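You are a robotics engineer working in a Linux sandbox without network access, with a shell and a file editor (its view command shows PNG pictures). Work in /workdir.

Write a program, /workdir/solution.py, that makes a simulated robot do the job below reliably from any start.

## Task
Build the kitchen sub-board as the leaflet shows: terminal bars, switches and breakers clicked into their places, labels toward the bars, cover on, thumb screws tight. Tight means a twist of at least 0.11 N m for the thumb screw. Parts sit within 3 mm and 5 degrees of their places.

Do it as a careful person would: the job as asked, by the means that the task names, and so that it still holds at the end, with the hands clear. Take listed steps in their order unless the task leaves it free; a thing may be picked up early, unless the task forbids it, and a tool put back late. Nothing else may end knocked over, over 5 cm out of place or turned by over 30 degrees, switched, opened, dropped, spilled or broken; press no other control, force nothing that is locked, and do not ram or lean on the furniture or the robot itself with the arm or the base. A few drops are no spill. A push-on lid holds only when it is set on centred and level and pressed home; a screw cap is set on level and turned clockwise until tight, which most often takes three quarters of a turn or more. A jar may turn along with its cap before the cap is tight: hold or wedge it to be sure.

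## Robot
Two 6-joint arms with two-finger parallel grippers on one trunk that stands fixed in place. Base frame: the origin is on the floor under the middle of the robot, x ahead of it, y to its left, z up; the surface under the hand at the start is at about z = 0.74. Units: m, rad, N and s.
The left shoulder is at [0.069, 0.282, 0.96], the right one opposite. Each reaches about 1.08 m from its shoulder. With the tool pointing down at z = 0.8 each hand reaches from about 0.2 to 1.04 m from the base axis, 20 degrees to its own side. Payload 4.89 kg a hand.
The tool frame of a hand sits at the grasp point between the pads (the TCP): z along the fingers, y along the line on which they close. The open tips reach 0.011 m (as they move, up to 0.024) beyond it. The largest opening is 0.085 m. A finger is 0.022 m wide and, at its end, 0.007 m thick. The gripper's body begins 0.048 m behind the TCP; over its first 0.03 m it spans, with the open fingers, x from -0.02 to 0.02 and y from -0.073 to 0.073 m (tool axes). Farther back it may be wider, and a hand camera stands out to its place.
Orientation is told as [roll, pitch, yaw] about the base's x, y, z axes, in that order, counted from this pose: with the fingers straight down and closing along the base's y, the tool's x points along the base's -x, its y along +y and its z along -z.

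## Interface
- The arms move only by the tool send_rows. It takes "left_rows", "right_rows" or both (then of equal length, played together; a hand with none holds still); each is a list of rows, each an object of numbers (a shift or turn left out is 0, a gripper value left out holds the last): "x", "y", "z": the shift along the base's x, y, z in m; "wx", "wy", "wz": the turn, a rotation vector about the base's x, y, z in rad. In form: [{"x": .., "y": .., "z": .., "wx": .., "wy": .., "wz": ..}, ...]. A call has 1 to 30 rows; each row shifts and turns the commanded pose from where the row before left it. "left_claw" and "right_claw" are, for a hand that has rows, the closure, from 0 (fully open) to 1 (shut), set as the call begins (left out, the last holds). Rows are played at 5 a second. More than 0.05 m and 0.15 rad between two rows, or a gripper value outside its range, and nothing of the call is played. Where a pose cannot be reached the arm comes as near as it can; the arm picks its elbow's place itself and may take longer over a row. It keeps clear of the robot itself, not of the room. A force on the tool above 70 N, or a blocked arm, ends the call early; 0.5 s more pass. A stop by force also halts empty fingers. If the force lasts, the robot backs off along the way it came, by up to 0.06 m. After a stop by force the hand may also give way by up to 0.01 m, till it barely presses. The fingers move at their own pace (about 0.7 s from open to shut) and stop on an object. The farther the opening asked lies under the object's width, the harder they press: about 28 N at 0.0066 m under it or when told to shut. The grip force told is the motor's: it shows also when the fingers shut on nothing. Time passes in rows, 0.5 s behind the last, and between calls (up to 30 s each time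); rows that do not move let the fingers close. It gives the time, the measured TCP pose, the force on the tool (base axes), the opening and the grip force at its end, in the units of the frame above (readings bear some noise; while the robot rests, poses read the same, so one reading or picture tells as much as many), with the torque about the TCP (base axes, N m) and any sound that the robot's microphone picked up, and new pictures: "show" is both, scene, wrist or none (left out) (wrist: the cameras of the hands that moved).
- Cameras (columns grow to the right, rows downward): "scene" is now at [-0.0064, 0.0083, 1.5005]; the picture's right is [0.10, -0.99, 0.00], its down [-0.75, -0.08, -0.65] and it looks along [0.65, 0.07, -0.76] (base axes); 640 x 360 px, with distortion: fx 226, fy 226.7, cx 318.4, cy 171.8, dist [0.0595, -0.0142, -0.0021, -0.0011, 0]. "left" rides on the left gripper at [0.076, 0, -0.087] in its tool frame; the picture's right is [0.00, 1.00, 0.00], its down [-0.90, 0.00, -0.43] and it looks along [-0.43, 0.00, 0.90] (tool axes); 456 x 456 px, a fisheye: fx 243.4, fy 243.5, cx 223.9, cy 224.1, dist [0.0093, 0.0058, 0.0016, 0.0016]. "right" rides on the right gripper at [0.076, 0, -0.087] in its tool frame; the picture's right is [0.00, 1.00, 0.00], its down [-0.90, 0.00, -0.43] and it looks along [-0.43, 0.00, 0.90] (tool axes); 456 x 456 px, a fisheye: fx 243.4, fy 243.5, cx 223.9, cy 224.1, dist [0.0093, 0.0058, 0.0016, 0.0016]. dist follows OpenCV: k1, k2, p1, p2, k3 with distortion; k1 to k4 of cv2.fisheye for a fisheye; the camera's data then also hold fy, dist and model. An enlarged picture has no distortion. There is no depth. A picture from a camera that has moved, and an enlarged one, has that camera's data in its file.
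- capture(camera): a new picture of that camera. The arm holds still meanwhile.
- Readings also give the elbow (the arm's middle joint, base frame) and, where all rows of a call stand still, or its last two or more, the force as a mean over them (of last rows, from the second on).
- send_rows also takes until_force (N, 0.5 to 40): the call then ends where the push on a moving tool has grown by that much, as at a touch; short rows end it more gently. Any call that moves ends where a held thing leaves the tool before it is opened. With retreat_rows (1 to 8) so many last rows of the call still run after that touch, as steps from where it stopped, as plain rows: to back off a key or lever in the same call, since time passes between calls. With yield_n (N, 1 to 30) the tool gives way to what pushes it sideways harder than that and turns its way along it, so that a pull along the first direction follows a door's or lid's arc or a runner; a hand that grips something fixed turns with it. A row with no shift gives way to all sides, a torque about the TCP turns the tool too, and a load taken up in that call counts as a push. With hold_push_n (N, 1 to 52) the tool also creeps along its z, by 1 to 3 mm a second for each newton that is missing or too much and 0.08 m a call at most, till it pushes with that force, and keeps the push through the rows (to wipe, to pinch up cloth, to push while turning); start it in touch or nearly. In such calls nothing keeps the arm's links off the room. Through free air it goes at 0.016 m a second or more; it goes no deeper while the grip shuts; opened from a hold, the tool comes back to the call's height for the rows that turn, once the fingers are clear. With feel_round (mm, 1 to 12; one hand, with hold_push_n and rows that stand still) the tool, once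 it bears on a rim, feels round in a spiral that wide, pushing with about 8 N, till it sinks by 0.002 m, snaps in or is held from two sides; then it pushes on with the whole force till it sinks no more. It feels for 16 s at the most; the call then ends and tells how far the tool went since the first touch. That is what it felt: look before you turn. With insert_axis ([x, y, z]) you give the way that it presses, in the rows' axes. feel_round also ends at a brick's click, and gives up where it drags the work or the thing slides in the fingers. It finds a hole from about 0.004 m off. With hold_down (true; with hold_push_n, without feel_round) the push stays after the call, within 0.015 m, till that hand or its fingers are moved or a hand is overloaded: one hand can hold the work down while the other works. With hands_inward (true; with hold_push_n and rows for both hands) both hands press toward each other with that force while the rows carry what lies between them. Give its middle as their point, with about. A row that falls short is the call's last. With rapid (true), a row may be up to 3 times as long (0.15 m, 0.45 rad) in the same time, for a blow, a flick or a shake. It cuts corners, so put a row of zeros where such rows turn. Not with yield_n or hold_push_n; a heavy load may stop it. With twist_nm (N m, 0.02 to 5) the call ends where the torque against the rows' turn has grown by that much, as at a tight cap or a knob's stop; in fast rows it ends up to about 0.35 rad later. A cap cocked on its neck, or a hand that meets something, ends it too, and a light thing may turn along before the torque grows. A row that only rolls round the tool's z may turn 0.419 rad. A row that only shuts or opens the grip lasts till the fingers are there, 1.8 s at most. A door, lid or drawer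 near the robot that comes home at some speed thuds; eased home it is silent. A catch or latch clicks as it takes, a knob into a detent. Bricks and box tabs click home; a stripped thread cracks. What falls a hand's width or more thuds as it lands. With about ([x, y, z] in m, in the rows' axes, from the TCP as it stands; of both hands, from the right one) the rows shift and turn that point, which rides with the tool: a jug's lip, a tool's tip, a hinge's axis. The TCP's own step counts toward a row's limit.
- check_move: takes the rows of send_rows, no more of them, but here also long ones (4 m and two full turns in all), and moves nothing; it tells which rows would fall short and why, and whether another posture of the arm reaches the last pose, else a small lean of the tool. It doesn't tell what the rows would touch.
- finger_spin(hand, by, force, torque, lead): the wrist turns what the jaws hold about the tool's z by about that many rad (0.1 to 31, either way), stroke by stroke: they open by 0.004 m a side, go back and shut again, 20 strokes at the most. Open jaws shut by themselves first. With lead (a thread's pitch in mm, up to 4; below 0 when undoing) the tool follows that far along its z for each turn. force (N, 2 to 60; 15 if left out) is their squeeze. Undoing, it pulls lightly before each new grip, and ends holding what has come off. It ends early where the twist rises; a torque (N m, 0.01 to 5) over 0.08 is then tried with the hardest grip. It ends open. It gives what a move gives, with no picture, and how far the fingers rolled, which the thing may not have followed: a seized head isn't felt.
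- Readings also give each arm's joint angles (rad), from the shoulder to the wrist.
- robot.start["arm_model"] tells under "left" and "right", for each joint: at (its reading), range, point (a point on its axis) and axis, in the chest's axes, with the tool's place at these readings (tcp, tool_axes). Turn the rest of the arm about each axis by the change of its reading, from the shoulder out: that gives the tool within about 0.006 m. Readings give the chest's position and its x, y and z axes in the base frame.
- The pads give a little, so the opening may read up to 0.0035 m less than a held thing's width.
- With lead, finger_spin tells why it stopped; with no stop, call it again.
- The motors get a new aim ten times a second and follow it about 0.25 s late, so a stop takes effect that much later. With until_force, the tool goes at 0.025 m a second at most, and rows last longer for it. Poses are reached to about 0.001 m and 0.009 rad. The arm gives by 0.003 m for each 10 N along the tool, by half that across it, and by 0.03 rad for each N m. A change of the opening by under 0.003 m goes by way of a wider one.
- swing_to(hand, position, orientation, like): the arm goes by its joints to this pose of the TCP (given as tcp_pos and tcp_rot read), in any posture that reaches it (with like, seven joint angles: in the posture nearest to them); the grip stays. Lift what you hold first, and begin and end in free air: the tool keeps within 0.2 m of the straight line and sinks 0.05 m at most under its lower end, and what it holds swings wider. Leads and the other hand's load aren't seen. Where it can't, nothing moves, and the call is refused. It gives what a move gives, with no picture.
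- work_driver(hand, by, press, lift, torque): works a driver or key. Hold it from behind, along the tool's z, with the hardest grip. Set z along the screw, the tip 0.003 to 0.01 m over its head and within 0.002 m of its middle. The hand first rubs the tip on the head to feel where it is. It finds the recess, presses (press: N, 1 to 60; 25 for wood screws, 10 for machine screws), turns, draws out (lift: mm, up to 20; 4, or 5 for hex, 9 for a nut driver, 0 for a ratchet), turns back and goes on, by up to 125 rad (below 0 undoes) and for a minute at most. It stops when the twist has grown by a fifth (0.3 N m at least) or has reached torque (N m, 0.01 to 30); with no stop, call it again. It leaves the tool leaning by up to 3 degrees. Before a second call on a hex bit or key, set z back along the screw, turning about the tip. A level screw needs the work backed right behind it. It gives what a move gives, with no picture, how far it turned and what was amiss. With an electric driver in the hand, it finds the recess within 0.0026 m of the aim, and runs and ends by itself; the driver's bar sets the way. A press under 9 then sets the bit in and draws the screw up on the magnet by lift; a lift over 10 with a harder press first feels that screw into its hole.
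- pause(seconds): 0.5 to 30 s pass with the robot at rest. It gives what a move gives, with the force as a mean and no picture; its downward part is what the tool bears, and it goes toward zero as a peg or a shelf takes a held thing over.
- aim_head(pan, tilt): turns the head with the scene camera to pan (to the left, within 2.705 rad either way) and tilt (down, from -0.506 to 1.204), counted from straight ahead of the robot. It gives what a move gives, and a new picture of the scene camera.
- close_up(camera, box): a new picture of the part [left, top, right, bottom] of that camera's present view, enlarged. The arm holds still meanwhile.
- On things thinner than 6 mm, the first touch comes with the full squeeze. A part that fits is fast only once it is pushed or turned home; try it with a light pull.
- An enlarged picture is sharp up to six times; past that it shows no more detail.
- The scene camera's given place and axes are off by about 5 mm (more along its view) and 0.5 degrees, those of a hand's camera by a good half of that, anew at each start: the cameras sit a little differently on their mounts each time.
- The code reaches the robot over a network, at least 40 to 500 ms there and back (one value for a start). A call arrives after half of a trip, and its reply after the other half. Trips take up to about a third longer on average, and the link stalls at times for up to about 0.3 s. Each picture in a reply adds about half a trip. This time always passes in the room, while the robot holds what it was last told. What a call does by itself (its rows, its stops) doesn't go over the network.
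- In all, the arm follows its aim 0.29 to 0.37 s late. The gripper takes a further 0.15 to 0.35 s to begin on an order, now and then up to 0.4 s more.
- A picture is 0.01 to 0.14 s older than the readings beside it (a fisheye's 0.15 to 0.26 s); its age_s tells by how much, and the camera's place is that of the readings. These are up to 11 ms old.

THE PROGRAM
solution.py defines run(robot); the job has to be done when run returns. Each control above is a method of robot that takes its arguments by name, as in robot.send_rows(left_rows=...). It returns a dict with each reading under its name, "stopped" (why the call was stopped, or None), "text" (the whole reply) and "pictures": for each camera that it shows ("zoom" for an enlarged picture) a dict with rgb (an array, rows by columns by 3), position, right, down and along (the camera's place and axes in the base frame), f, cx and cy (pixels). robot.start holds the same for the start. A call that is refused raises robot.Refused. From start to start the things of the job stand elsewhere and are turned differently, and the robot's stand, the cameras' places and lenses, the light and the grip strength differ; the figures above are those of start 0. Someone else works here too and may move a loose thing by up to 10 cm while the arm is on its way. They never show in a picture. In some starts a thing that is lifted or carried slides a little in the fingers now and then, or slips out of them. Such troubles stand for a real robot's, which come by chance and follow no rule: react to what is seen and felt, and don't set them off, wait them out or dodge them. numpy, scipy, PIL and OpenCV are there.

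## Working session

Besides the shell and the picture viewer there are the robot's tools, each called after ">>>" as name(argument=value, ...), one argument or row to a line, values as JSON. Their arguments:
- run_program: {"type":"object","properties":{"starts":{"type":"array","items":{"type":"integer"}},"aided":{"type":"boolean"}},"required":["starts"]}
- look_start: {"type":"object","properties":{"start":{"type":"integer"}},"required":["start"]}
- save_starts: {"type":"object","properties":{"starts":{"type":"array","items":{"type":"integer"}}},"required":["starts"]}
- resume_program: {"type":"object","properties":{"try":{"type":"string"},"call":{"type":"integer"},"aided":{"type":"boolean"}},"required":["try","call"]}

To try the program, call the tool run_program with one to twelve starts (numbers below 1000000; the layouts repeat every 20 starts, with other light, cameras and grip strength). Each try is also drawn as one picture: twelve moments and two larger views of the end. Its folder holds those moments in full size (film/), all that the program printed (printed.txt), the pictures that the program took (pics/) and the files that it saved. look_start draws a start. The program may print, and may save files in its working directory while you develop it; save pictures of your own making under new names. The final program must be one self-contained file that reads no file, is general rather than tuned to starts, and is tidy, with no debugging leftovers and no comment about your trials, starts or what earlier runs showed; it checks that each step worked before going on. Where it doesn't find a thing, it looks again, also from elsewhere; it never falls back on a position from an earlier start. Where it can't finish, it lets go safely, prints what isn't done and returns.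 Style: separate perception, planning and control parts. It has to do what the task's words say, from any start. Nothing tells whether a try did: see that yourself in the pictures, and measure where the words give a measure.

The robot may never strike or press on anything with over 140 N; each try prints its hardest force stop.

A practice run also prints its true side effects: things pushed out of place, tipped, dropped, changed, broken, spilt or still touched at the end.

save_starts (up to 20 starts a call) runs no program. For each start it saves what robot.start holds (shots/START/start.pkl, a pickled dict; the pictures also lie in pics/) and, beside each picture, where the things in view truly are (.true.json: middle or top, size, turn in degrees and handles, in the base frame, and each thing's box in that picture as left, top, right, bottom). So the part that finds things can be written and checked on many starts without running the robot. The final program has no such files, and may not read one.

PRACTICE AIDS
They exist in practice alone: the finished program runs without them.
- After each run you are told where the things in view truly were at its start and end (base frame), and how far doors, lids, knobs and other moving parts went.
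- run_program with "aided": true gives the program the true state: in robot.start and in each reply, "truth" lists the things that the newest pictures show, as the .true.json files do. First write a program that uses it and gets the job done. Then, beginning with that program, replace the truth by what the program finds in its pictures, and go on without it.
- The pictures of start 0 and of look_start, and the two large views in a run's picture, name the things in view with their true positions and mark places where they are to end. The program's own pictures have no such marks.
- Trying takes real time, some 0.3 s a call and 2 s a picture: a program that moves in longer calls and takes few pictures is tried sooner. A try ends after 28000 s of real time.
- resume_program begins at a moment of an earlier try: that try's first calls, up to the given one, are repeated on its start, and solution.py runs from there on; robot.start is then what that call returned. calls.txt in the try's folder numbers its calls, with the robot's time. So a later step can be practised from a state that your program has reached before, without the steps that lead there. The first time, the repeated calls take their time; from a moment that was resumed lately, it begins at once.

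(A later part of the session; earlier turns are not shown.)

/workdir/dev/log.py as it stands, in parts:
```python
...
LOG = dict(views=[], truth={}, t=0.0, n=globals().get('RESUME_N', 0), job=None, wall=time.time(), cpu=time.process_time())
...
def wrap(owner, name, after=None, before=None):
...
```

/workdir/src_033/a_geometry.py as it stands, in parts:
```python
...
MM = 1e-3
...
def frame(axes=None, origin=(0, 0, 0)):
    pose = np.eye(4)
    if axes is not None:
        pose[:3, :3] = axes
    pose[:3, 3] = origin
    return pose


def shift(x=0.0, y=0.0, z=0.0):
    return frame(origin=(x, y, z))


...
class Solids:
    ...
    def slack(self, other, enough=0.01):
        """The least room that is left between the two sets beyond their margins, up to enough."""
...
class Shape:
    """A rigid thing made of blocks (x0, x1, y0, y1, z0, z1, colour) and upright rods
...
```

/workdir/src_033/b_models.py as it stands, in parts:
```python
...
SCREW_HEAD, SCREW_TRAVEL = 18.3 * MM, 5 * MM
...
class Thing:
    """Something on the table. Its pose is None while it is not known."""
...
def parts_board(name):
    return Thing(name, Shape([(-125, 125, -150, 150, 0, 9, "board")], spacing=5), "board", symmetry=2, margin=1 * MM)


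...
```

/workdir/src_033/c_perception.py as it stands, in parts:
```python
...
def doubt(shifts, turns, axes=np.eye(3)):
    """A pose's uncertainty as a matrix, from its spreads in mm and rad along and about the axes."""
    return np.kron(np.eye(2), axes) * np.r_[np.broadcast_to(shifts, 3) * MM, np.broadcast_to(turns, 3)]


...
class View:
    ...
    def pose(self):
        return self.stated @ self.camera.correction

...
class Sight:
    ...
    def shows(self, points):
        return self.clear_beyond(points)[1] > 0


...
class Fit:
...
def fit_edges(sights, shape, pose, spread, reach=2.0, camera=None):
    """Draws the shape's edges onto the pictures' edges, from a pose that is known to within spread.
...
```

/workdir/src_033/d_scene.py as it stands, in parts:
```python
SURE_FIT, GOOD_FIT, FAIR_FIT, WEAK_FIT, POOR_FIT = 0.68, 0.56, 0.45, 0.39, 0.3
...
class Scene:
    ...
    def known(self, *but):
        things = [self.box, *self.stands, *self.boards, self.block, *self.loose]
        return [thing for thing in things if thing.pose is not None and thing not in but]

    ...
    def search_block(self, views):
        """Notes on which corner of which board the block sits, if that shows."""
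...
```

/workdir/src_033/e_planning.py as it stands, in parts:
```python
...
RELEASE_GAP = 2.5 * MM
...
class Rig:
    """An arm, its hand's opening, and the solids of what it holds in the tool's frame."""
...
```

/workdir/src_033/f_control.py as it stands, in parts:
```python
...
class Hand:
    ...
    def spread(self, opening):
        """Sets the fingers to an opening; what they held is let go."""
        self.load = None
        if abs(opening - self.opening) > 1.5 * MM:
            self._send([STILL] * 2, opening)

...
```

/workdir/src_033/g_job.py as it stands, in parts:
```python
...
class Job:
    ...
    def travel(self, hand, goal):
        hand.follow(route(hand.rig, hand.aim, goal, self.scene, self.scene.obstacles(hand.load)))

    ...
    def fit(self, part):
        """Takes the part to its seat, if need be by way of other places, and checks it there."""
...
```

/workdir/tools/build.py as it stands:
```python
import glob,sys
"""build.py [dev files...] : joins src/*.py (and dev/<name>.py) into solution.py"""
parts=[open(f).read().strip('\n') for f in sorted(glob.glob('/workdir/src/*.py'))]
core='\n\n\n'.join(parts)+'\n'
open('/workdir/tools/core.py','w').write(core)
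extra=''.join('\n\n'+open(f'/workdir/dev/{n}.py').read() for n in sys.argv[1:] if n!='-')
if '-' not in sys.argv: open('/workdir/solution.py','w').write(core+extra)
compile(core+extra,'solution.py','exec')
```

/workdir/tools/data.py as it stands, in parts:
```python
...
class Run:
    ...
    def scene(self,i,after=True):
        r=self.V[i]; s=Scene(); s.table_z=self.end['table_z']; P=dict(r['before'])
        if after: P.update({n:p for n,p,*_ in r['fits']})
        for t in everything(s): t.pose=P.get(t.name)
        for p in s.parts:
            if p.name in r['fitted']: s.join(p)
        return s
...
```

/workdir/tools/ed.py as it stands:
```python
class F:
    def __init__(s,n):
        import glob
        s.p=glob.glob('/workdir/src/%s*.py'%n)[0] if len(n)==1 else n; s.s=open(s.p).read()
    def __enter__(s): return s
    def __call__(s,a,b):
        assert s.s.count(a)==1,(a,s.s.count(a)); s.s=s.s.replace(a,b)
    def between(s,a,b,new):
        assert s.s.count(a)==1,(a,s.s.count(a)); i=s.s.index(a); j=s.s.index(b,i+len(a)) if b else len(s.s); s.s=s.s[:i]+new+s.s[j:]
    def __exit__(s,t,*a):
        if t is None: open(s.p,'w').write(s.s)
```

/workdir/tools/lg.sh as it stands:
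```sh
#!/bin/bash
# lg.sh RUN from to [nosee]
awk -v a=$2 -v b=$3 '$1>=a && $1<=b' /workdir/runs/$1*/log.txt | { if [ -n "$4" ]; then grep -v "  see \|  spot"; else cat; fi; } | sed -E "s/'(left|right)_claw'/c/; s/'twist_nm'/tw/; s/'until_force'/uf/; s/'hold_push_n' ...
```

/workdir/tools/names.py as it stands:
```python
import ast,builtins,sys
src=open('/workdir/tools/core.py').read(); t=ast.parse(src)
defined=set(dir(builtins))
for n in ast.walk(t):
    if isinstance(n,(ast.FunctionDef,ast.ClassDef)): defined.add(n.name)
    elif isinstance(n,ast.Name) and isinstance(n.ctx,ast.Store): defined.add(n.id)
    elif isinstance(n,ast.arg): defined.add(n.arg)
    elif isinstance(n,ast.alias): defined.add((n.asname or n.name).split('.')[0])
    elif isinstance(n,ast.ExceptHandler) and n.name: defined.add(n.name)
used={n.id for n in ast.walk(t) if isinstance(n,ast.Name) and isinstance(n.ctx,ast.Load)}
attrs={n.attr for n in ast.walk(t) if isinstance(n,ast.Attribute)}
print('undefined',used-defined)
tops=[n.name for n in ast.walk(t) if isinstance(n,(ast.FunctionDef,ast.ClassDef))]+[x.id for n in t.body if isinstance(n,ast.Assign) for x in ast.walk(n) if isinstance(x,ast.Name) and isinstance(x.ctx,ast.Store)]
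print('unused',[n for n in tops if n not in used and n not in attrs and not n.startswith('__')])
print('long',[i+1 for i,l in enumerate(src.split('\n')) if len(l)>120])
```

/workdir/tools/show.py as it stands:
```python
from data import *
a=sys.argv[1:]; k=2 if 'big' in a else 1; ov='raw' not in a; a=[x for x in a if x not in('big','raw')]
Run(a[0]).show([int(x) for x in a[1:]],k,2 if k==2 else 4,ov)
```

```bash
cd /workdir; export OMP_NUM_THREADS=1 OPENBLAS_NUM_THREADS=1
cat > tools/e1.py <<'E'
from ed import F
with F('b') as r:
    r('''def parts_board(name):
    return Thing(name, Shape([(-125, 125, -150, 150, 0, 9, "board")], spacing=5), "board", symmetry=2, margin=1 * MM)


def screw_block():
    """The wooden block on one of the parts boards, in that board's frame."""
    return Thing("block", Shape([(-112, -6, 73, 104, 9, 27, "block")]), "block", margin=1 * MM)
''','''def parts_boards():
    """The two boards on which the parts are laid out. One bears a wooden block for the screws."""
    board, block = (-125, 125, -150, 150, 0, 9, "board"), (-119.5, -9.5, 75.3, 105.3, 9, 27, "block")
    return [Thing("screw board", Shape([board, block], spacing=5), "board", margin=1 * MM),
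            Thing("plain board", Shape([board], spacing=5), "board", symmetry=2, margin=1 * MM)]
''')
with F('d') as r:
    r('''        self.boards = [parts_board("first board"), parts_board("second board")]
        self.block = screw_block()
''','''        self.boards = parts_boards()
''')
    r("*self.boards, self.block, *self.loose","*self.boards, *self.loose")
    r("self.known(thing, *self.boards, self.block)","self.known(thing, *self.boards)")
    r("self.known(*self.parts, *self.boards, self.block)","self.known(*self.parts, *self.boards)")
    r('''    def search_block(self, views):
        """Notes on which corner of which board the block sits, if that shows."""
        sights = self.sights(views, self.block)
        fits = [fit_edges(sights, self.block.shape, board.pose @ spin, doubt(1, 0.005))
                for board in self.boards if board.pose is not None for spin in board.spins]
        best = max(fits, key=lambda fit: fit.edges, default=Fit())
        self.block.pose = best.pose if best.edges > POOR_FIT else None
        return best

''','')
with F('g') as r:
    r("        scene.search_block(views)\n","")
    r("""            self.travel(hand, shift(z=height) @ box.pose @ tool)
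            hand.spread(SCREW_HEAD + 2 * RELEASE_GAP)""","""            self.travel(hand, shift(z=height) @ box.pose @ tool)
            hand.spread(SCREW_HEAD + 2 * WIDE_GAP)""")
with F('e') as r:
    r("RELEASE_GAP = 2.5 * MM","RELEASE_GAP, WIDE_GAP = 2.5 * MM, 7 * MM    # between a pad and a part")
    r("((7 * MM, 0), (3.5 * MM, 0.5))","((WIDE_GAP, 0), (WIDE_GAP / 2, 0.5))")
    r("Rig(arm, 0.03).slack([pose @ turn","Rig(arm, SCREW_HEAD + 2 * WIDE_GAP).slack([pose @ turn")
E
PYTHONPATH=tools python tools/e1.py; python tools/names.py; grep -n "block" dev/*.py tools/data.py tools/pics.py tools/show.py | cut -c1-160
```

```text
undefined set()
unused []
long []
dev/log.py:53:    return next((t.name for t in [s.box, *s.parts, *s.stands, *s.boards, s.block] if t.shape is shape), '?')
dev/log.py:74:wrap(Scene, 'search_block', lambda f, dt, s, *a: say('  block', fit_text(f, s.block.shape)))
dev/log.py:84:    state = dict(poses={t.name: t.pose for t in [s.box, *s.parts, *s.stands, *s.boards, s.block]}, fitted=[p.name for p in s.fitted], table_z=s.ta
dev/log.py:94:        for t in [s.box, *s.parts, *s.stands, *s.boards, s.block]: t.pose = None if st['poses'][t.name] is None else np.array(st['poses'][t.name])
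tools/data.py:27:        t=T['first board']; T['block']=dict(t,centre=apply(shift(*t['centre'][:2],0.74)@turn(Z*np.radians(t['yaw'])),screw_block().shape.middle
tools/data.py:29:def everything(s): return [s.box,*s.stands,*s.boards,s.block,*s.parts]
tools/data.py:86:        for t in [*s.boards,s.block,*s.stands,s.box,*s.loose]:
```

```bash
cd /workdir; export OMP_NUM_THREADS=1 OPENBLAS_NUM_THREADS=1
sed -i "s/, s\.block\]/]/g; /search_block/d" dev/log.py; sed -i "s/s\.block,//g" tools/data.py
cat >> dev/log.py <<'E'
wrap(Hand, '_correct_aim', before=lambda h, stopped, moved_: LOG.setdefault('aims', []).append((LOG['n'], h.name, stopped, bool(moved_), h.aim.copy(), h.pose.copy(), h.force.copy())))
E
python tools/build.py log; python -c "import solution"
```

```text
(no output)
```

>>> run_program(
  starts=[840,842,847,855,859],
  aided=true,
)

```text
start 840: the program ran to its end; ended at 1364 s after 543 calls; force stops 0; side effects: none; picture: runs/034_start840/film.png
truly, at the start (base frame, m): sub-board back box middle [0.681, 0.075, 0.775], turned 96.0 degrees; sub-board cover middle [0.54, 0.423, 0.775], turned 5.0 degrees; red main switch middle [0.721, -0.328, 0.787], turned 98.0 degrees; grey trip switch middle [0.887, -0.251, 0.76], turned 98.0 degrees; purple hob breaker middle [0.591, -0.219, 0.787], turned -92.0 degrees; orange oven breaker middle [0.734, -0.163, 0.787], turned -92.0 degrees; teal socket breaker middle [0.589, -0.281, 0.787], turned -92.0 degrees; yellow light breaker middle [0.731, -0.225, 0.787], turned -92.0 degrees; blue terminal bar middle [0.863, 0.373, 0.752], turned 20.0 degrees; green terminal bar middle [0.825, 0.558, 0.752], turned 63.0 degrees; thumb screw middle [0.804, 0.474, 0.763], turned -64.0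 degrees; thumb screw middle [0.795, 0.437, 0.763], turned -86.0 degrees; sub-board parts board middle [0.675, 0.375, 0.753], turned -90.0 degrees; sub-board parts board middle [0.661, -0.222, 0.744], turned -92.0 degrees
truly, at the end (base frame, m): sub-board back box middle [0.678, 0.075, 0.775], turned 96.0 degrees; sub-board cover middle [0.677, 0.075, 0.802], turned 96.0 degrees; red main switch middle [0.698, 0.023, 0.802], turned 96.0 degrees; grey trip switch middle [0.694, 0.058, 0.802], turned 96.0 degrees; purple hob breaker middle [0.691, 0.085, 0.802], turned 96.0 degrees; orange oven breaker middle [0.689, 0.103, 0.802], turned 96.0 degrees; teal socket breaker middle [0.687, 0.121, 0.802], turned 96.0 degrees; yellow light breaker middle [0.685, 0.138, 0.802], turned 96.0 degrees; blue terminal bar middle [0.628, 0.027, 0.777], turned -84.0 degrees; thumb screw middle [0.703, -0.019, 0.814], turned 172.0 degrees; thumb screw middle [0.682, 0.172, 0.814], turned 173.0 degrees; blue hinge carton middle [0.58, -0.78, 0.749], turned 86.0 degrees
truly, parts that move: brown spares box tuck flap turns from 90 (shut) to 0 (open) degrees: -0 at the start, -0 to -0 on the way, -0 at the end; brown spares box left lid wing turns from 90 (shut) to 0 (open) degrees: 0 at the start, 0 to 0 on the way, 0 at the end; brown spares box lid turns from 90 (shut) to 0 (open) degrees: -0 at the start, -0 to -0 on the way, -0 at the end; brown spares box left back ear turns from 90 (shut) to 0 (open) degrees: 0 at the start, 0 to 0 on the way, 0 at the end
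The first thumb screw is tight at 0.18 N m.
The second thumb screw is tight at 0.19 N m.
The sub-board is built.

start 842: the program ran to its end; ended at 1255 s after 561 calls; force stops 0; side effects: none; picture: runs/034_start842/film.png
truly, at the start (base frame, m): sub-board back box middle [0.528, 0.126, 0.775], turned -164.0 degrees; sub-board cover middle [0.567, 0.425, 0.776], turned -90.0 degrees; red main switch middle [0.602, -0.35, 0.783], turned 133.0 degrees; grey trip switch middle [0.396, -0.226, 0.758], turned 22.0 degrees; purple hob breaker middle [0.539, -0.199, 0.787], turned -90.0 degrees; orange oven breaker middle [0.68, -0.138, 0.787], turned -90.0 degrees; teal socket breaker middle [0.539, -0.261, 0.787], turned -90.0 degrees; yellow light breaker middle [0.679, -0.2, 0.787], turned -90.0 degrees; blue terminal bar middle [0.852, 0.375, 0.752], turned -84.0 degrees; green terminal bar middle [0.387, 0.304, 0.752], turned -110.0 degrees; thumb screw middle [0.74, 0.358, 0.763], turned 41.0 degrees; thumb screw middle [0.682, 0.391, 0.763], turned -13.0 degrees; sub-board parts board middle [0.609, -0.199, 0.744], turned -90.0 degrees; sub-board parts board middle [0.625, 0.425, 0.753], turned -90.0 degrees; sub-board leaflet middle [0.921, 0.084, 0.873], turned -79.0 degrees
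truly, at the end (base frame, m): sub-board back box middle [0.527, 0.127, 0.775], turned -164.0 degrees; sub-board cover middle [0.527, 0.126, 0.802], turned -164.0 degrees; red main switch middle [0.575, 0.156, 0.802], turned -164.0 degrees; grey trip switch middle [0.54, 0.146, 0.802], turned -164.0 degrees; purple hob breaker middle [0.514, 0.138, 0.802], turned -164.0 degrees; orange oven breaker middle [0.497, 0.133, 0.802], turned -164.0 degrees; teal socket breaker middle [0.48, 0.128, 0.802], turned -164.0 degrees; yellow light breaker middle [0.463, 0.123, 0.802], turned -164.0 degrees; blue terminal bar middle [0.582, 0.086, 0.777], turned 16.0 degrees; green terminal bar middle [0.502, 0.062, 0.777], turned -164.0 degrees; thumb screw middle [0.431, 0.114, 0.814], turned -17.0 degrees; thumb screw middle [0.615, 0.167, 0.814], turned -91.0 degrees; blue hinge carton middle [0.53, -0.73, 0.749], turned 86.0 degrees; brown spares box left inner wall middle [0.651, -0.755, 0.741], turned to 0.0 degrees (shut 90.0, open 0.0)
truly, parts that move: brown spares box left inner wall turns from 90 (shut) to 0 (open) degrees: 0 at the start, 0 to 0 on the way, 0 at the end; brown spares box tuck flap turns from 90 (shut) to 0 (open) degrees: -0 at the start, -0 to -0 on the way, -0 at the end; brown spares box lid turns from 90 (shut) to 0 (open) degrees: -0 at the start, -0 to -0 on the way, -0 at the end; brown spares box left lid wing turns from 90 (shut) to 0 (open) degrees: 0 at the start, 0 to 0 on the way, 0 at the end; brown spares box left back ear turns from 90 (shut) to 0 (open) degrees: 0 at the start, 0 to 0 on the way, 0 at the end
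fitting the socket breaker: it slipped in the fingers
The first thumb screw is tight at 0.18 N m.
The second thumb screw is tight at 0.20 N m.
The sub-board is built.

start 847: the program ran to its end; ended at 1696 s after 784 calls; force stops 0; side effects: none; picture: runs/034_start847/film.png
truly, at the start (base frame, m): sub-board back box middle [0.549, -0.035, 0.775], turned 85.0 degrees; sub-board cover middle [0.496, 0.351, 0.776], turned -58.0 degrees; red main switch middle [0.833, -0.275, 0.758], turned 28.0 degrees; grey trip switch middle [0.463, -0.248, 0.784], turned 144.0 degrees; purple hob breaker middle [0.555, -0.335, 0.787], turned -90.0 degrees; orange oven breaker middle [0.695, -0.273, 0.787], turned -90.0 degrees; teal socket breaker middle [0.555, -0.397, 0.787], turned -90.0 degrees; yellow light breaker middle [0.695, -0.335, 0.787], turned -90.0 degrees; blue terminal bar middle [0.656, 0.234, 0.761], turned -101.0 degrees; green terminal bar middle [0.716, 0.096, 0.752], turned 79.0 degrees; thumb screw middle [0.635, 0.18, 0.763], turned 93.0 degrees; thumb screw middle [0.769, 0.364, 0.754], turned 47.0 degrees; sub-board parts board middle [0.625, -0.335, 0.744], turned -90.0 degrees; sub-board parts board middle [0.599, 0.311, 0.753], turned -101.0 degrees; sub-board leaflet middle [0.923, -0.006, 0.873], turned -86.0 degrees
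truly, at the end (base frame, m): sub-board back box middle [0.549, -0.035, 0.775], turned 85.0 degrees; sub-board cover middle [0.549, -0.035, 0.802], turned 85.0 degrees; red main switch middle [0.558, -0.089, 0.802], turned 85.0 degrees; grey trip switch middle [0.562, -0.054, 0.802], turned 84.0 degrees; purple hob breaker middle [0.564, -0.027, 0.802], turned 85.0 degrees; orange oven breaker middle [0.566, -0.009, 0.802], turned 85.0 degrees; teal socket breaker middle [0.568, 0.009, 0.802], turned 85.0 degrees; yellow light breaker middle [0.57, 0.026, 0.802], turned 85.0 degrees; blue terminal bar middle [0.491, -0.071, 0.777], turned 85.0 degrees; green terminal bar middle [0.499, 0.012, 0.777], turned 85.0 degrees; thumb screw middle [0.572, 0.059, 0.814], turned 41.0 degrees; thumb screw middle [0.554, -0.132, 0.814], turned -65.0 degrees; blue hinge carton middle [0.53, -0.88, 0.749], turned 86.0 degrees
truly, parts that move: brown spares box tuck flap turns from 90 (shut) to 0 (open) degrees: -0 at the start, -0 to -0 on the way, -0 at the end; brown spares box lid turns from 90 (shut) to 0 (open) degrees: -0 at the start, -0 to -0 on the way, -0 at the end; brown spares box left lid wing turns from 90 (shut) to 0 (open) degrees: 0 at the start, 0 to 0 on the way, 0 at the end
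fitting the green terminal bar: it slipped in the fingers
fitting the green terminal bar: the arm fell short
fitting the green terminal bar: it is stuck where it lies
fitting the main switch: it slipped in the fingers
fitting the main switch: it slipped in the fingers
fitting the cover: it slipped in the fingers
The first thumb screw is tight at 0.21 N m.
The second thumb screw is tight at 0.19 N m.
The sub-board is built.

start 855: the program ran to its end; ended at 1321 s after 557 calls; force stops 0; side effects: none; picture: runs/034_start855/film.png
truly, at the start (base frame, m): sub-board back box middle [0.609, 0.053, 0.775], turned -94.0 degrees; sub-board cover middle [0.537, 0.34, 0.776], turned -169.0 degrees; red main switch middle [0.634, -0.385, 0.784], turned 38.0 degrees; grey trip switch middle [0.588, -0.19, 0.787], turned -81.0 degrees; purple hob breaker middle [0.547, -0.254, 0.787], turned -87.0 degrees; orange oven breaker middle [0.684, -0.185, 0.787], turned -87.0 degrees; teal socket breaker middle [0.551, -0.316, 0.787], turned -87.0 degrees; yellow light breaker middle [0.687, -0.247, 0.787], turned -87.0 degrees; blue terminal bar middle [0.686, 0.557, 0.752], turned -9.0 degrees; green terminal bar middle [0.906, 0.422, 0.752], turned -41.0 degrees; thumb screw middle [0.638, 0.481, 0.763], turned 83.0 degrees; thumb screw middle [0.788, 0.454, 0.754], turned -27.0 degrees; sub-board parts board middle [0.617, -0.251, 0.744], turned -87.0 degrees; sub-board parts board middle [0.625, 0.375, 0.753], turned -90.0 degrees; sub-board leaflet middle [0.908, 0.122, 0.873], turned -93.0 degrees; brown spares box tuck flap middle [0.86, -0.518, 0.741], turned to -0.0 degrees (shut 90.0, open 0.0)
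truly, at the end (base frame, m): sub-board back box middle [0.608, 0.054, 0.775], turned -94.0 degrees; sub-board cover middle [0.609, 0.055, 0.802], turned -94.0 degrees; red main switch middle [0.598, 0.109, 0.802], turned -94.0 degrees; grey trip switch middle [0.595, 0.073, 0.802], turned -94.0 degrees; purple hob breaker middle [0.593, 0.046, 0.802], turned -94.0 degrees; orange oven breaker middle [0.592, 0.028, 0.802], turned -94.0 degrees; teal socket breaker middle [0.59, 0.01, 0.802], turned -94.0 degrees; yellow light breaker middle [0.589, -0.008, 0.802], turned -94.0 degrees; blue terminal bar middle [0.666, 0.091, 0.777], turned -94.0 degrees; green terminal bar middle [0.659, 0.008, 0.777], turned -94.0 degrees; thumb screw middle [0.586, -0.041, 0.814], turned -47.0 degrees; thumb screw middle [0.601, 0.15, 0.814], turned -126.0 degrees; blue hinge carton middle [0.53, -0.78, 0.749], turned 86.0 degrees; brown spares box left inner wall middle [0.651, -0.805, 0.741], turned to 0.0 degrees (shut 90.0, open 0.0)
truly, parts that move: brown spares box tuck flap turns from 90 (shut) to 0 (open) degrees: -0 at the start, -0 to -0 on the way, -0 at the end; brown spares box lid turns from 90 (shut) to 0 (open) degrees: -0 at the start, -0 to -0 on the way, -0 at the end; brown spares box left lid wing turns from 90 (shut) to 0 (open) degrees: 0 at the start, 0 to 0 on the way, 0 at the end; brown spares box left inner wall turns from 90 (shut) to 0 (open) degrees: 0 at the start, 0 to 0 on the way, 0 at the end; brown spares box left back ear turns from 90 (shut) to 0 (open) degrees: 0 at the start, 0 to 0 on the way, 0 at the end
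fitting the main switch: it slipped in the fingers
The first thumb screw is tight at 0.20 N m.
The second thumb screw is tight at 0.23 N m.
The sub-board is built.

start 859: the program ran to its end; ended at 1191 s after 497 calls; force stops 0; side effects: none; picture: runs/034_start859/film.png
truly, at the start (base frame, m): sub-board back box middle [0.52, 0.169, 0.775], turned 84.0 degrees; sub-board cover middle [0.532, 0.56, 0.774], turned -126.0 degrees; red main switch middle [0.589, -0.286, 0.778], turned 93.0 degrees; grey trip switch middle [0.599, -0.018, 0.787], turned 94.0 degrees; purple hob breaker middle [0.54, -0.124, 0.787], turned -89.0 degrees; orange oven breaker middle [0.679, -0.061, 0.787], turned -89.0 degrees; teal socket breaker middle [0.54, -0.186, 0.787], turned -89.0 degrees; yellow light breaker middle [0.68, -0.123, 0.787], turned -89.0 degrees; blue terminal bar middle [0.731, 0.675, 0.752], turned -163.0 degrees; green terminal bar middle [0.784, 0.579, 0.759], turned -137.0 degrees; thumb screw middle [0.819, 0.522, 0.754], turned -34.0 degrees; thumb screw middle [0.8, 0.469, 0.754], turned 167.0 degrees; sub-board parts board middle [0.61, -0.124, 0.744], turned -89.0 degrees; sub-board parts board middle [0.625, 0.475, 0.753], turned -90.0 degrees
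truly, at the end (base frame, m): sub-board back box middle [0.517, 0.17, 0.775], turned 83.0 degrees; sub-board cover middle [0.516, 0.171, 0.802], turned 83.0 degrees; red main switch middle [0.525, 0.115, 0.802], turned 84.0 degrees; grey trip switch middle [0.529, 0.151, 0.802], turned 84.0 degrees; purple hob breaker middle [0.532, 0.178, 0.802], turned 83.0 degrees; orange oven breaker middle [0.534, 0.196, 0.802], turned 83.0 degrees; teal socket breaker middle [0.536, 0.213, 0.802], turned 84.0 degrees; yellow light breaker middle [0.538, 0.231, 0.802], turned 83.0 degrees; blue terminal bar middle [0.458, 0.135, 0.777], turned 83.0 degrees; green terminal bar middle [0.467, 0.218, 0.777], turned 84.0 degrees; thumb screw middle [0.52, 0.073, 0.814], turned -154.0 degrees; thumb screw middle [0.542, 0.264, 0.814], turned 168.0 degrees; blue hinge carton middle [0.53, -0.68, 0.749], turned 86.0 degrees; brown spares box left inner wall middle [0.651, -0.705, 0.741], turned to 0.0 degrees (shut 90.0, open 0.0); sub-board parts board middle [0.625, 0.475, 0.753], turned -90.0 degrees; brown spares box left wall top middle [0.685, -0.705, 0.741], turned to 0.0 degrees (shut 90.0, open 0.0)
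truly, parts that move: brown spares box left inner wall turns from 90 (shut) to 0 (open) degrees: 0 at the start, 0 to 0 on the way, 0 at the end; brown spares box left wall top turns from 90 (shut) to 0 (open) degrees: 0 at the start, 0 to 0 on the way, 0 at the end; brown spares box tuck flap turns from 90 (shut) to 0 (open) degrees: -0 at the start, -0 to -0 on the way, -0 at the end; brown spares box lid turns from 90 (shut) to 0 (open) degrees: -0 at the start, -0 to -0 on the way, -0 at the end; brown spares box left lid wing turns from 90 (shut) to 0 (open) degrees: 0 at the start, 0 to 0 on the way, 0 at the end; brown spares box back wall turns from 90 (shut) to 0 (open) degrees: -0 at the start, -0 to -0 on the way, -0 at the end; brown spares box left back ear turns from 90 (shut) to 0 (open) degrees: 0 at the start, 0 to 0 on the way, 0 at the end
The first thumb screw is tight at 0.24 N m.
The second thumb screw is tight at 0.26 N m.
The sub-board is built.
```

```bash
cd /workdir; cp -r src src_034; for d in runs/034*; do echo $d; grep  '!!' $d/log.txt;  grep -h "spot screw boa\|spot plain boa" $d/log.txt | cut -c10-130; done; n=$(grep '!!' runs/034_start847/log.txt | head -1 | awk '{print $1}'); tools/lg.sh 034_start847 $((n-18)) $((n+135)) | cut -c1-140
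```

```text
runs/034_start840
   spot screw boa  [715 345] v0-7 e0.90 c0.79 s0.7 [675.1 375.7 752.9] y-90.0 t0.1 3s
   spot plain boa  [715 345] v0-7 e0.00 c0.00 s0.0 None 2s
   spot plain boa  [655 -220] v0-7 e0.57 c0.80 s0.7 [660.1 -222.5 743.5] y87.7 t0.1 2s
runs/034_start842
236   527 !! insert it slipped in the fingers
   spot screw boa  [620 -205] v0-7 e0.33 c0.64 s0.8 [634.3 -190.1 752.2] y-0.3 t0.1 2s
   spot screw boa  [705 400] v0-7 e0.91 c0.81 s0.4 [624.7 425.6 752.5] y-89.9 t0.1 2s
   spot plain boa  [620 -210] v0-7 e0.79 c0.88 s0.8 [609.6 -199.9 742.3] y89.7 t0.1 2s
runs/034_start847
 94   235 !! insert it slipped in the fingers
 95   236 !! recover the arm fell short
148   353 !! fit it is stuck where it lies
198   458 !! set_down it slipped in the fingers
254   573 !! set_down it slipped in the fingers
492  1042 !! insert it slipped in the fingers
   spot screw boa  [625 -345] v0-7 e0.48 c0.65 s0.8 [651.2 -359.2 751.8] y-179.7 t0.1 2s
   spot screw boa  [660 310] v0-7 e0.73 c0.87 s0.6 [600.2 310.7 752.7] y-101.0 t0.2 2s
   spot plain boa  [625 -345] v0-7 e0.85 c0.89 s0.7 [626.0 -334.4 743.0] y90.2 t0.1 1s
runs/034_start855
129   354 !! insert it slipped in the fingers
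   spot screw boa  [635 -295] v0-7 e0.00 c0.00 s0.0 None 2s
   spot screw boa  [700 360] v0-7 e0.91 c0.76 s0.6 [624.4 375.7 751.8] y-90.1 t0.1 2s
   spot plain boa  [635 -295] v0-7 e0.93 c0.81 s0.6 [616.3 -251.4 741.9] y92.9 t0.1 1s
runs/034_start859
   spot screw boa  [675 440] v0-7 e0.77 c0.88 s0.7 [625.2 475.4 751.8] y-90.0 t0.2 2s
   spot plain boa  [675 440] v0-7 e0.00 c0.00 s0.0 None 1s
   spot plain boa  [625 -155] v0-7 e0.71 c0.89 s0.8 [609.0 -124.0 742.3] y90.5 t0.1 2s
76 206 l 19 {uf: 4} [492.1 -70.2 809.6] F [-0 -1 0] w13.9 g33 
77 206 see blue term v32 e0.94 c0.69 s1.0 [492.1 -71.4 790.0] y-95.0 t0.1 | true d[0.1 -0.4 1.0] y85 t0
77 206 held True [-0.0 -0.0 0.1] [-1 1 0]
78 206 see back box v33 e0.88 c0.65 s0.2 [549.5 -34.7 775.7] y84.8 t0.0 | true d[0.5 0.3 0.7] y85 t0
79 208 l 1 {uf: 4} [491.0 -69.6 809.5] F [0 -1 0] w13.9 g33 
80 211 l 14 {uf: 12} [490.6 -70.1 796.9] F [-2 -0 1] w13.9 g32 11: STOP snap
80 211 pressed 0.4 [0.5 0.7 0.4]
80 211 push True [-0.7 0.5 0.4 1.4 -0.3 1.9]
81 212 l 2 {c: 0.78} [491.9 -69.5 797.0] F [-1 -0 0] w19.0 g0 
83 215 l 2 {c: 0.29} [489.6 -71.1 827.2] F [0 -0 -0] w59.9 g0 
84 215 see back box v34 e0.89 c0.68 s0.3 [549.5 -34.7 775.5] y84.8 t0.0 | true d[0.5 -0.7 0.5] y85 t0
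84 215 see blue term v34 e0.93 c0.57 s1.0 [490.8 -72.0 776.8] y-95.1 t0.1 | true d[-0.2 -1.0 -0.2] y85 t0
84 215 JOIN blue terminal bar [-0.4 0.1 0.0 1.0 -2.5 2.0]
84 215 == fitting the green terminal bar
84 215 plan left seat w14/28 tcp [0 0 30] z [0.00 0.00 -1.00] lean 0.01/0.00 roll -1.5/-1.1 1s
86 222 l 2 {c: 0.67} [716.1 96.0 881.6] F [0 1 0] w28.4 g0 
87 222 see green ter v35 e0.91 c0.63 s1.0 [716.6 95.7 753.4] y78.6 t0.2 | true d[0.6 -0.3 1.4] y79 t0
89 224 see green ter v36 e0.94 c0.75 s1.0 [716.5 95.8 753.3] y78.6 t0.3 | true d[0.5 -0.2 1.3] y79 t0
90 226 l 2 {uf: 4} [716.5 96.4 795.6] F [0 -0 -0] w27.9 g0 
91 228 l 6 {uf: 4} [716.3 95.1 770.0] F [-0 1 -0] w27.9 g0 
92 229 l 3 {c: 1.0} [716.4 95.2 770.1] F [1 -1 -0] w14.1 g33 
93 231 l 6 {uf: 8} [717.4 96.3 795.3] F [-0 1 -1] w14.1 g32 
94 235 l 12 {} [499.1 12.5 892.1] F [0 -0 -0] w0.1 g24 thud
94 235 !! insert it slipped in the fingers
94 235 RECOVER 
95 236 l 25 {} [499.3 12.7 892.3] F [0 -0 0] w0.1 g25 1: the held thing left the tool; the com 
95 236 !! recover the arm fell short
95 236 RECOVER 
97 244 l 2 {c: 0.0} [579.4 218.8 1092.0] F [-0 -1 1] w85.1 g0 
113 272 see cover v** e0.82 c0.74 s1.0 [497.1 350.7 777.3] y-57.7 t0.9 | true d[1.1 -0.3 1.3] y-58 t0
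113 272 see back box v**** e0.67 c0.69 s1.0 [549.9 -34.2 776.1] y84.8 t0.0 | true d[0.9 -0.2 1.1] y85 t0
113 272 FIND green terminal bar
119 284 spot green ter [550 -185] v45-47 e0.00 c0.00 s0.0 None 1s
119 284 spot green ter [510 -200] v45-47 e0.00 c0.00 s0.0 None 1s
119 284 spot green ter [470 205] v45-47 e0.25 c0.21 s0.8 [473.7 209.7 759.6] y118.0 t1.0 | true d[-24.3 196.7 -18.4] y85 t0 1s
119 284 spot green ter [605 -200] v45-47 e0.00 c0.00 s0.0 None 1s
119 284 spot green ter T [490 15] v45-47 e0.62 c0.65 s1.0 [498.7 13.2 778.1] y85.5 t3.1 | true d[0.7 0.2 0.1] y85 t0 5s
125 302 spot green ter T [499 13] v48-50 e0.80 c0.62 s1.0 [497.4 13.1 778.1] y84.5 t6.6 | true d[-0.6 0.1 0.1] y85 t0 5s
125 302 see green ter v****** e0.76 c0.65 s1.0 [499.1 13.2 778.2] y84.7 t0.9 | true d[1.1 0.2 0.2] y85 t0
125 302 see main swit v***** e0.89 c0.74 s1.0 [833.8 -274.3 757.9] y118.2 t90.0 | true d[0.8 0.7 -0.1] y28 t90
125 302 see trip swit v** e0.79 c0.66 s1.0 [464.0 -248.0 783.3] y143.9 t9.3 | true d[1.0 -0.0 -0.7] y144 t9
125 302 see hob break v**** e0.86 c0.76 s1.0 [555.9 -334.5 787.0] y-90.1 t0.5 | true d[0.9 0.5 -0.0] y-90 t0
125 302 see oven brea v**** e0.83 c0.71 s1.0 [696.2 -272.5 787.0] y-89.9 t0.5 | true d[1.2 0.5 0.0] y-90 t0
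125 302 see socket br v**** e0.86 c0.65 s1.0 [555.9 -396.4 787.0] y-90.2 t0.5 | true d[0.9 0.6 -0.0] y-90 t0
125 302 see light bre v**** e0.82 c0.65 s1.0 [696.4 -334.4 786.9] y-90.0 t0.5 | true d[1.4 0.6 -0.1] y-90 t0
125 302 see first thu v***** e0.80 c0.71 s1.0 [769.5 364.2 753.8] y14.1 t0.1 | true d[0.5 0.2 -0.2] y47 t0
125 302 see second th v***** e0.78 c0.74 s1.0 [635.1 180.0 764.7] y21.5 t0.0 | true d[0.1 -0.0 1.7] y93 t0
131 319 see back box v*** e0.69 c0.74 s1.0 [550.1 -33.9 775.5] y84.8 t0.1 | true d[1.1 0.1 0.5] y85 t0
131 319 JOIN blue terminal bar [-0.0 -0.0 0.0 0.0 0.0 0.0]
131 319 recovered; loose ['green', 'main ', 'trip ', 'hob b', 'oven ', 'socke', 'light', 'cover', 'first', 'secon']
131 319 == fitting the green terminal bar
131 319 plan left seat w14/28 tcp [0 0 38] z [0.00 0.00 -1.00] lean 0.01/0.00 roll -1.1/-1.1 2s
134 333 l 2 {c: 0.67} [495.6 9.5 877.0] F [0 -0 -1] w27.8 g0 
135 333 see green ter v54 e0.92 c0.51 s1.0 [498.7 14.5 782.5] y84.6 t3.2 | true d[0.7 1.5 4.5] y85 t0
135 333 plan left seat w14/28 tcp [0 0 34] z [0.00 0.00 -1.00] lean 0.06/0.00 roll -1.1/-1.1 1s
137 337 see green ter v55 e0.93 c0.46 s1.0 [498.5 14.5 782.8] y84.5 t3.2 | true d[0.5 1.5 4.8] y85 t0
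139 339 see green ter v56 e0.92 c0.65 s1.0 [498.6 14.4 782.0] y84.5 t2.7 | true d[0.6 1.4 4.0] y85 t0
140 340 l 2 {uf: 4} [498.1 13.0 824.2] F [-0 -0 -0] w27.8 g0 
141 342 l 5 {uf: 4} [498.8 15.0 803.8] F [-1 1 0] w27.8 g0 
142 344 l 3 {c: 1.0} [498.8 14.9 803.9] F [-0 0 -0] w13.9 g33 
143 345 l 2 {uf: 4} [499.1 15.5 804.1] F [-1 1 0] w13.9 g33 2: STOPh 
144 347 l 10 {uf: 12} [498.4 15.4 802.3] F [-2 -3 1] w13.9 g33 4: STOPh snap
144 347 pressed 3.6 [1.5 1.0 3.6]
145 348 l 4 {uf: 7} [498.7 15.5 802.4] F [-2 1 0] w13.9 g33 3: STOPh 
145 348 push False [-0.6 1.1 3.7 7.3 1.8 -1.2]
146 350 l 6 {uf: 8} [498.5 15.6 802.4] F [-3 2 1] w13.9 g33 3: STOPh 
147 351 l 2 {c: 0.78} [499.4 14.4 802.6] F [-1 -0 -0] w18.8 g0 
148 353 !! fit it is stuck where it lies
148 353 RECOVER 
149 354 JOIN green terminal bar [1.3 0.8 3.7 -0.6 -4.1 -1.2]
151 363 l 2 {c: 0.0} [582.5 219.4 1090.7] F [1 -1 0] w84.7 g0 
167 390 see cover v** e0.85 c0.71 s1.0 [497.2 351.0 777.5] y-57.7 t0.7 | true d[1.2 0.0 1.5] y-58 t0
167 390 see back box v**** e0.68 c0.71 s1.0 [550.2 -34.2 776.2] y84.8 t0.0 | true d[1.2 0.8 1.2] y85 t0
167 390 see main swit v***** e0.89 c0.74 s1.0 [833.6 -274.3 758.0] y125.9 t90.1 | true d[0.6 0.7 0.0] y28 t90
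167 390 see trip swit v** e0.79 c0.67 s1.0 [464.0 -247.9 783.7] y143.7 t9.2 | true d[1.0 0.1 -0.3] y144 t9
167 390 see hob break v**** e0.84 c0.77 s1.0 [556.0 -334.3 787.3] y-90.3 t0.7 | true d[1.0 0.7 0.3] y-90 t0
167 390 see oven brea v**** e0.83 c0.70 s1.0 [696.0 -272.5 787.2] y-90.0 t0.7 | true d[1.0 0.5 0.2] y-90 t0
167 390 see socket br v**** e0.82 c0.66 s1.0 [555.6 -396.2 787.0] y-90.6 t0.3 | true d[0.6 0.8 -0.0] y-90 t0
167 390 see light bre v**** e0.83 c0.63 s1.0 [696.3 -334.3 787.0] y-90.0 t0.6 | true d[1.3 0.7 0.0] y-90 t0
167 390 see first thu v***** e0.79 c0.72 s1.0 [769.4 364.3 754.1] y14.1 t0.1 | true d[0.4 0.3 0.1] y47 t0
167 390 see second th v***** e0.82 c0.78 s1.0 [635.4 180.1 764.4] y21.5 t0.0 | true d[0.4 0.1 1.4] y93 t0
173 402 see back box v*** e0.75 c0.75 s1.0 [550.4 -33.9 775.3] y84.8 t0.1 | true d[1.4 1.1 0.3] y85 t0
173 402 JOIN blue terminal bar [0.0 -0.0 0.0 0.0 0.0 0.0]
173 402 JOIN green terminal bar [-0.0 -0.0 0.0 0.0 0.0 0.0]
173 402 recovered; loose ['main ', 'trip ', 'hob b', 'oven ', 'socke', 'light', 'cover', 'first', 'secon']
173 402 == fitting the main switch
173 402 plan right DOWN at [740 -76 757] w45/52 tcp [-17 0 57] z [0.97 0.00 0.26] lean 0.26/0.26 roll 0.5/-1.9 7s
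175 416 r 2 {c: 0.39} [840.2 -271.3 880.2] F [1 1 1] w52.4 g0 
176 416 see main swit v68 e0.89 c0.75 s1.0 [833.3 -274.7 757.7] y129.9 t90.1 | true d[0.3 0.3 -0.3] y28 t90
178 418 see main swit v69 e0.95 c0.75 s1.0 [833.5 -274.6 757.5] y27.4 t89.9 | true d[0.5 0.4 -0.5] y28 t90
179 420 r 2 {uf: 4} [841.9 -270.7 811.1] F [0 -0 1] w52.4 g0 
180 422 r 8 {uf: 4} [850.8 -266.4 773.8] F [-0 -0 -0] w52.4 g0 
181 424 r 3 {c: 1.0} [850.7 -266.4 773.8] F [-1 0 -0] w45.3 g33 
182 426 r 6 {uf: 8} [850.5 -265.0 799.0] F [-0 -1 -2] w45.3 g32 
182 426 SET_DOWN 
184 428 see main swit v70 e0.88 c0.53 s1.0 [832.8 -275.8 880.5] y58.6 t89.6 | true d[0.8 0.2 -0.5] y26 t90
184 428 held True [-0.4 0.6 0.1] [-2 -4 7]
186 438 r 7 {uf: 3} [739.8 -132.9 773.9] F [-1 -0 -2] w45.3 g33 7: STOPh 
187 439 r 2 {c: 0.42} [740.1 -131.9 774.2] F [0 -0 1] w49.6 g0 
188 441 plan right DOWN at [740 -114 740] w45/59 tcp [-28 0 67] z [0.71 0.00 -0.71] lean 0.79/0.79 roll -1.5/0.3 1s
190 447 r 2 {c: 0.31} [740.9 -162.8 888.3] F [-0 0 1] w58.7 g0 
191 447 see main swit v71 e0.83 c0.87 s1.0 [741.3 -112.3 757.4] y63.5 t90.4 | true d[1.3 -0.3 -0.6] y-90 t90
193 449 see main swit v72 e0.92 c0.84 s1.0 [741.1 -112.5 756.6] y73.8 t90.8 | true d[1.1 -0.5 -1.4] y-90 t90
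194 451 r 2 {uf: 4} [741.1 -157.0 800.5] F [0 -1 0] w58.7 g0 
195 452 r 5 {uf: 4} [740.2 -141.3 783.6] F [0 0 -0] w58.7 g0 
196 454 r 3 {c: 1.0} [740.2 -141.4 783.7] F [-0 -1 0] w44.8 g32 
197 456 r 6 {uf: 8} [740.9 -142.7 809.9] F [0 -0 -3] w44.8 g32 
197 456 SET_DOWN 
198 458 r 6 {} [739.1 -140.7 910.3] F [-1 -1 1] w0.0 g26 6: the held thing left the tool; the com 
198 458 !! set_down it slipped in the fingers
198 458 RECOVER 
210 486 r 2 {c: 0.0} [582.1 -120.2 1091.8] F [-0 -1 0] w85.1 g0 
217 496 see cover v** e0.90 c0.73 s1.0 [497.4 351.1 777.6] y-57.7 t0.3 | true d[1.4 0.1 1.6] y-58 t0
217 496 see back box v**** e0.67 c0.71 s1.0 [550.1 -33.9 776.2] y84.7 t0.0 | true d[1.1 1.1 1.2] y85 t0
217 496 FIND main switch
223 507 spot main swit [745 -180] v81-83 e0.85 c0.82 s1.0 [727.8 -164.4 756.9] y-16.7 t89.8 | true d[1.8 0.6 -1.1] y-83 t90 2s
223 507 see trip swit v** e0.80 c0.69 s1.0 [464.0 -247.8 783.1] y143.8 t9.3 | true d[1.0 0.2 -0.9] y144 t9
223 507 see hob break v**** e0.85 c0.78 s1.0 [556.0 -334.5 786.8] y-90.2 t0.7 | true d[1.0 0.5 -0.2] y-90 t0
223 507 see oven brea v**** e0.84 c0.71 s1.0 [696.2 -272.6 787.1] y-89.9 t0.6 | true d[1.2 0.4 0.1] y-90 t0
223 507 see socket br v**** e0.82 c0.68 s1.0 [556.0 -396.2 786.7] y-90.5 t0.1 | true d[1.0 0.8 -0.3] y-90 t0
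223 507 see light bre v**** e0.85 c0.64 s1.0 [696.3 -334.4 786.9] y-90.0 t0.5 | true d[1.3 0.6 -0.1] y-90 t0
223 507 see first thu v***** e0.79 c0.70 s1.0 [769.4 364.5 754.3] y14.1 t0.1 | true d[0.4 0.5 0.3] y47 t0
223 507 see second th v***** e0.77 c0.75 s1.0 [635.3 180.3 764.8] y21.5 t0.0 | true d[0.3 0.3 1.8] y93 t0
229 520 see back box v*** e0.75 c0.75 s1.0 [550.4 -33.9 775.7] y84.8 t0.1 | true d[1.4 1.1 0.7] y85 t0
229 520 JOIN blue terminal bar [0.0 -0.0 0.0 0.0 0.0 0.0]
229 520 JOIN green terminal bar [-0.0 0.0 0.0 0.0 0.0 0.0]
229 520 recovered; loose ['main ', 'trip ', 'hob b', 'oven ', 'socke', 'light', 'cover', 'first', 'secon']
229 520 == fitting the main switch
229 520 plan right DOWN at [740 -76 757] w45/59 tcp [-20 0 59] z [1.00 0.00 -0.00] lean 0.00/0.00 roll -1.0/-1.8 8s
```

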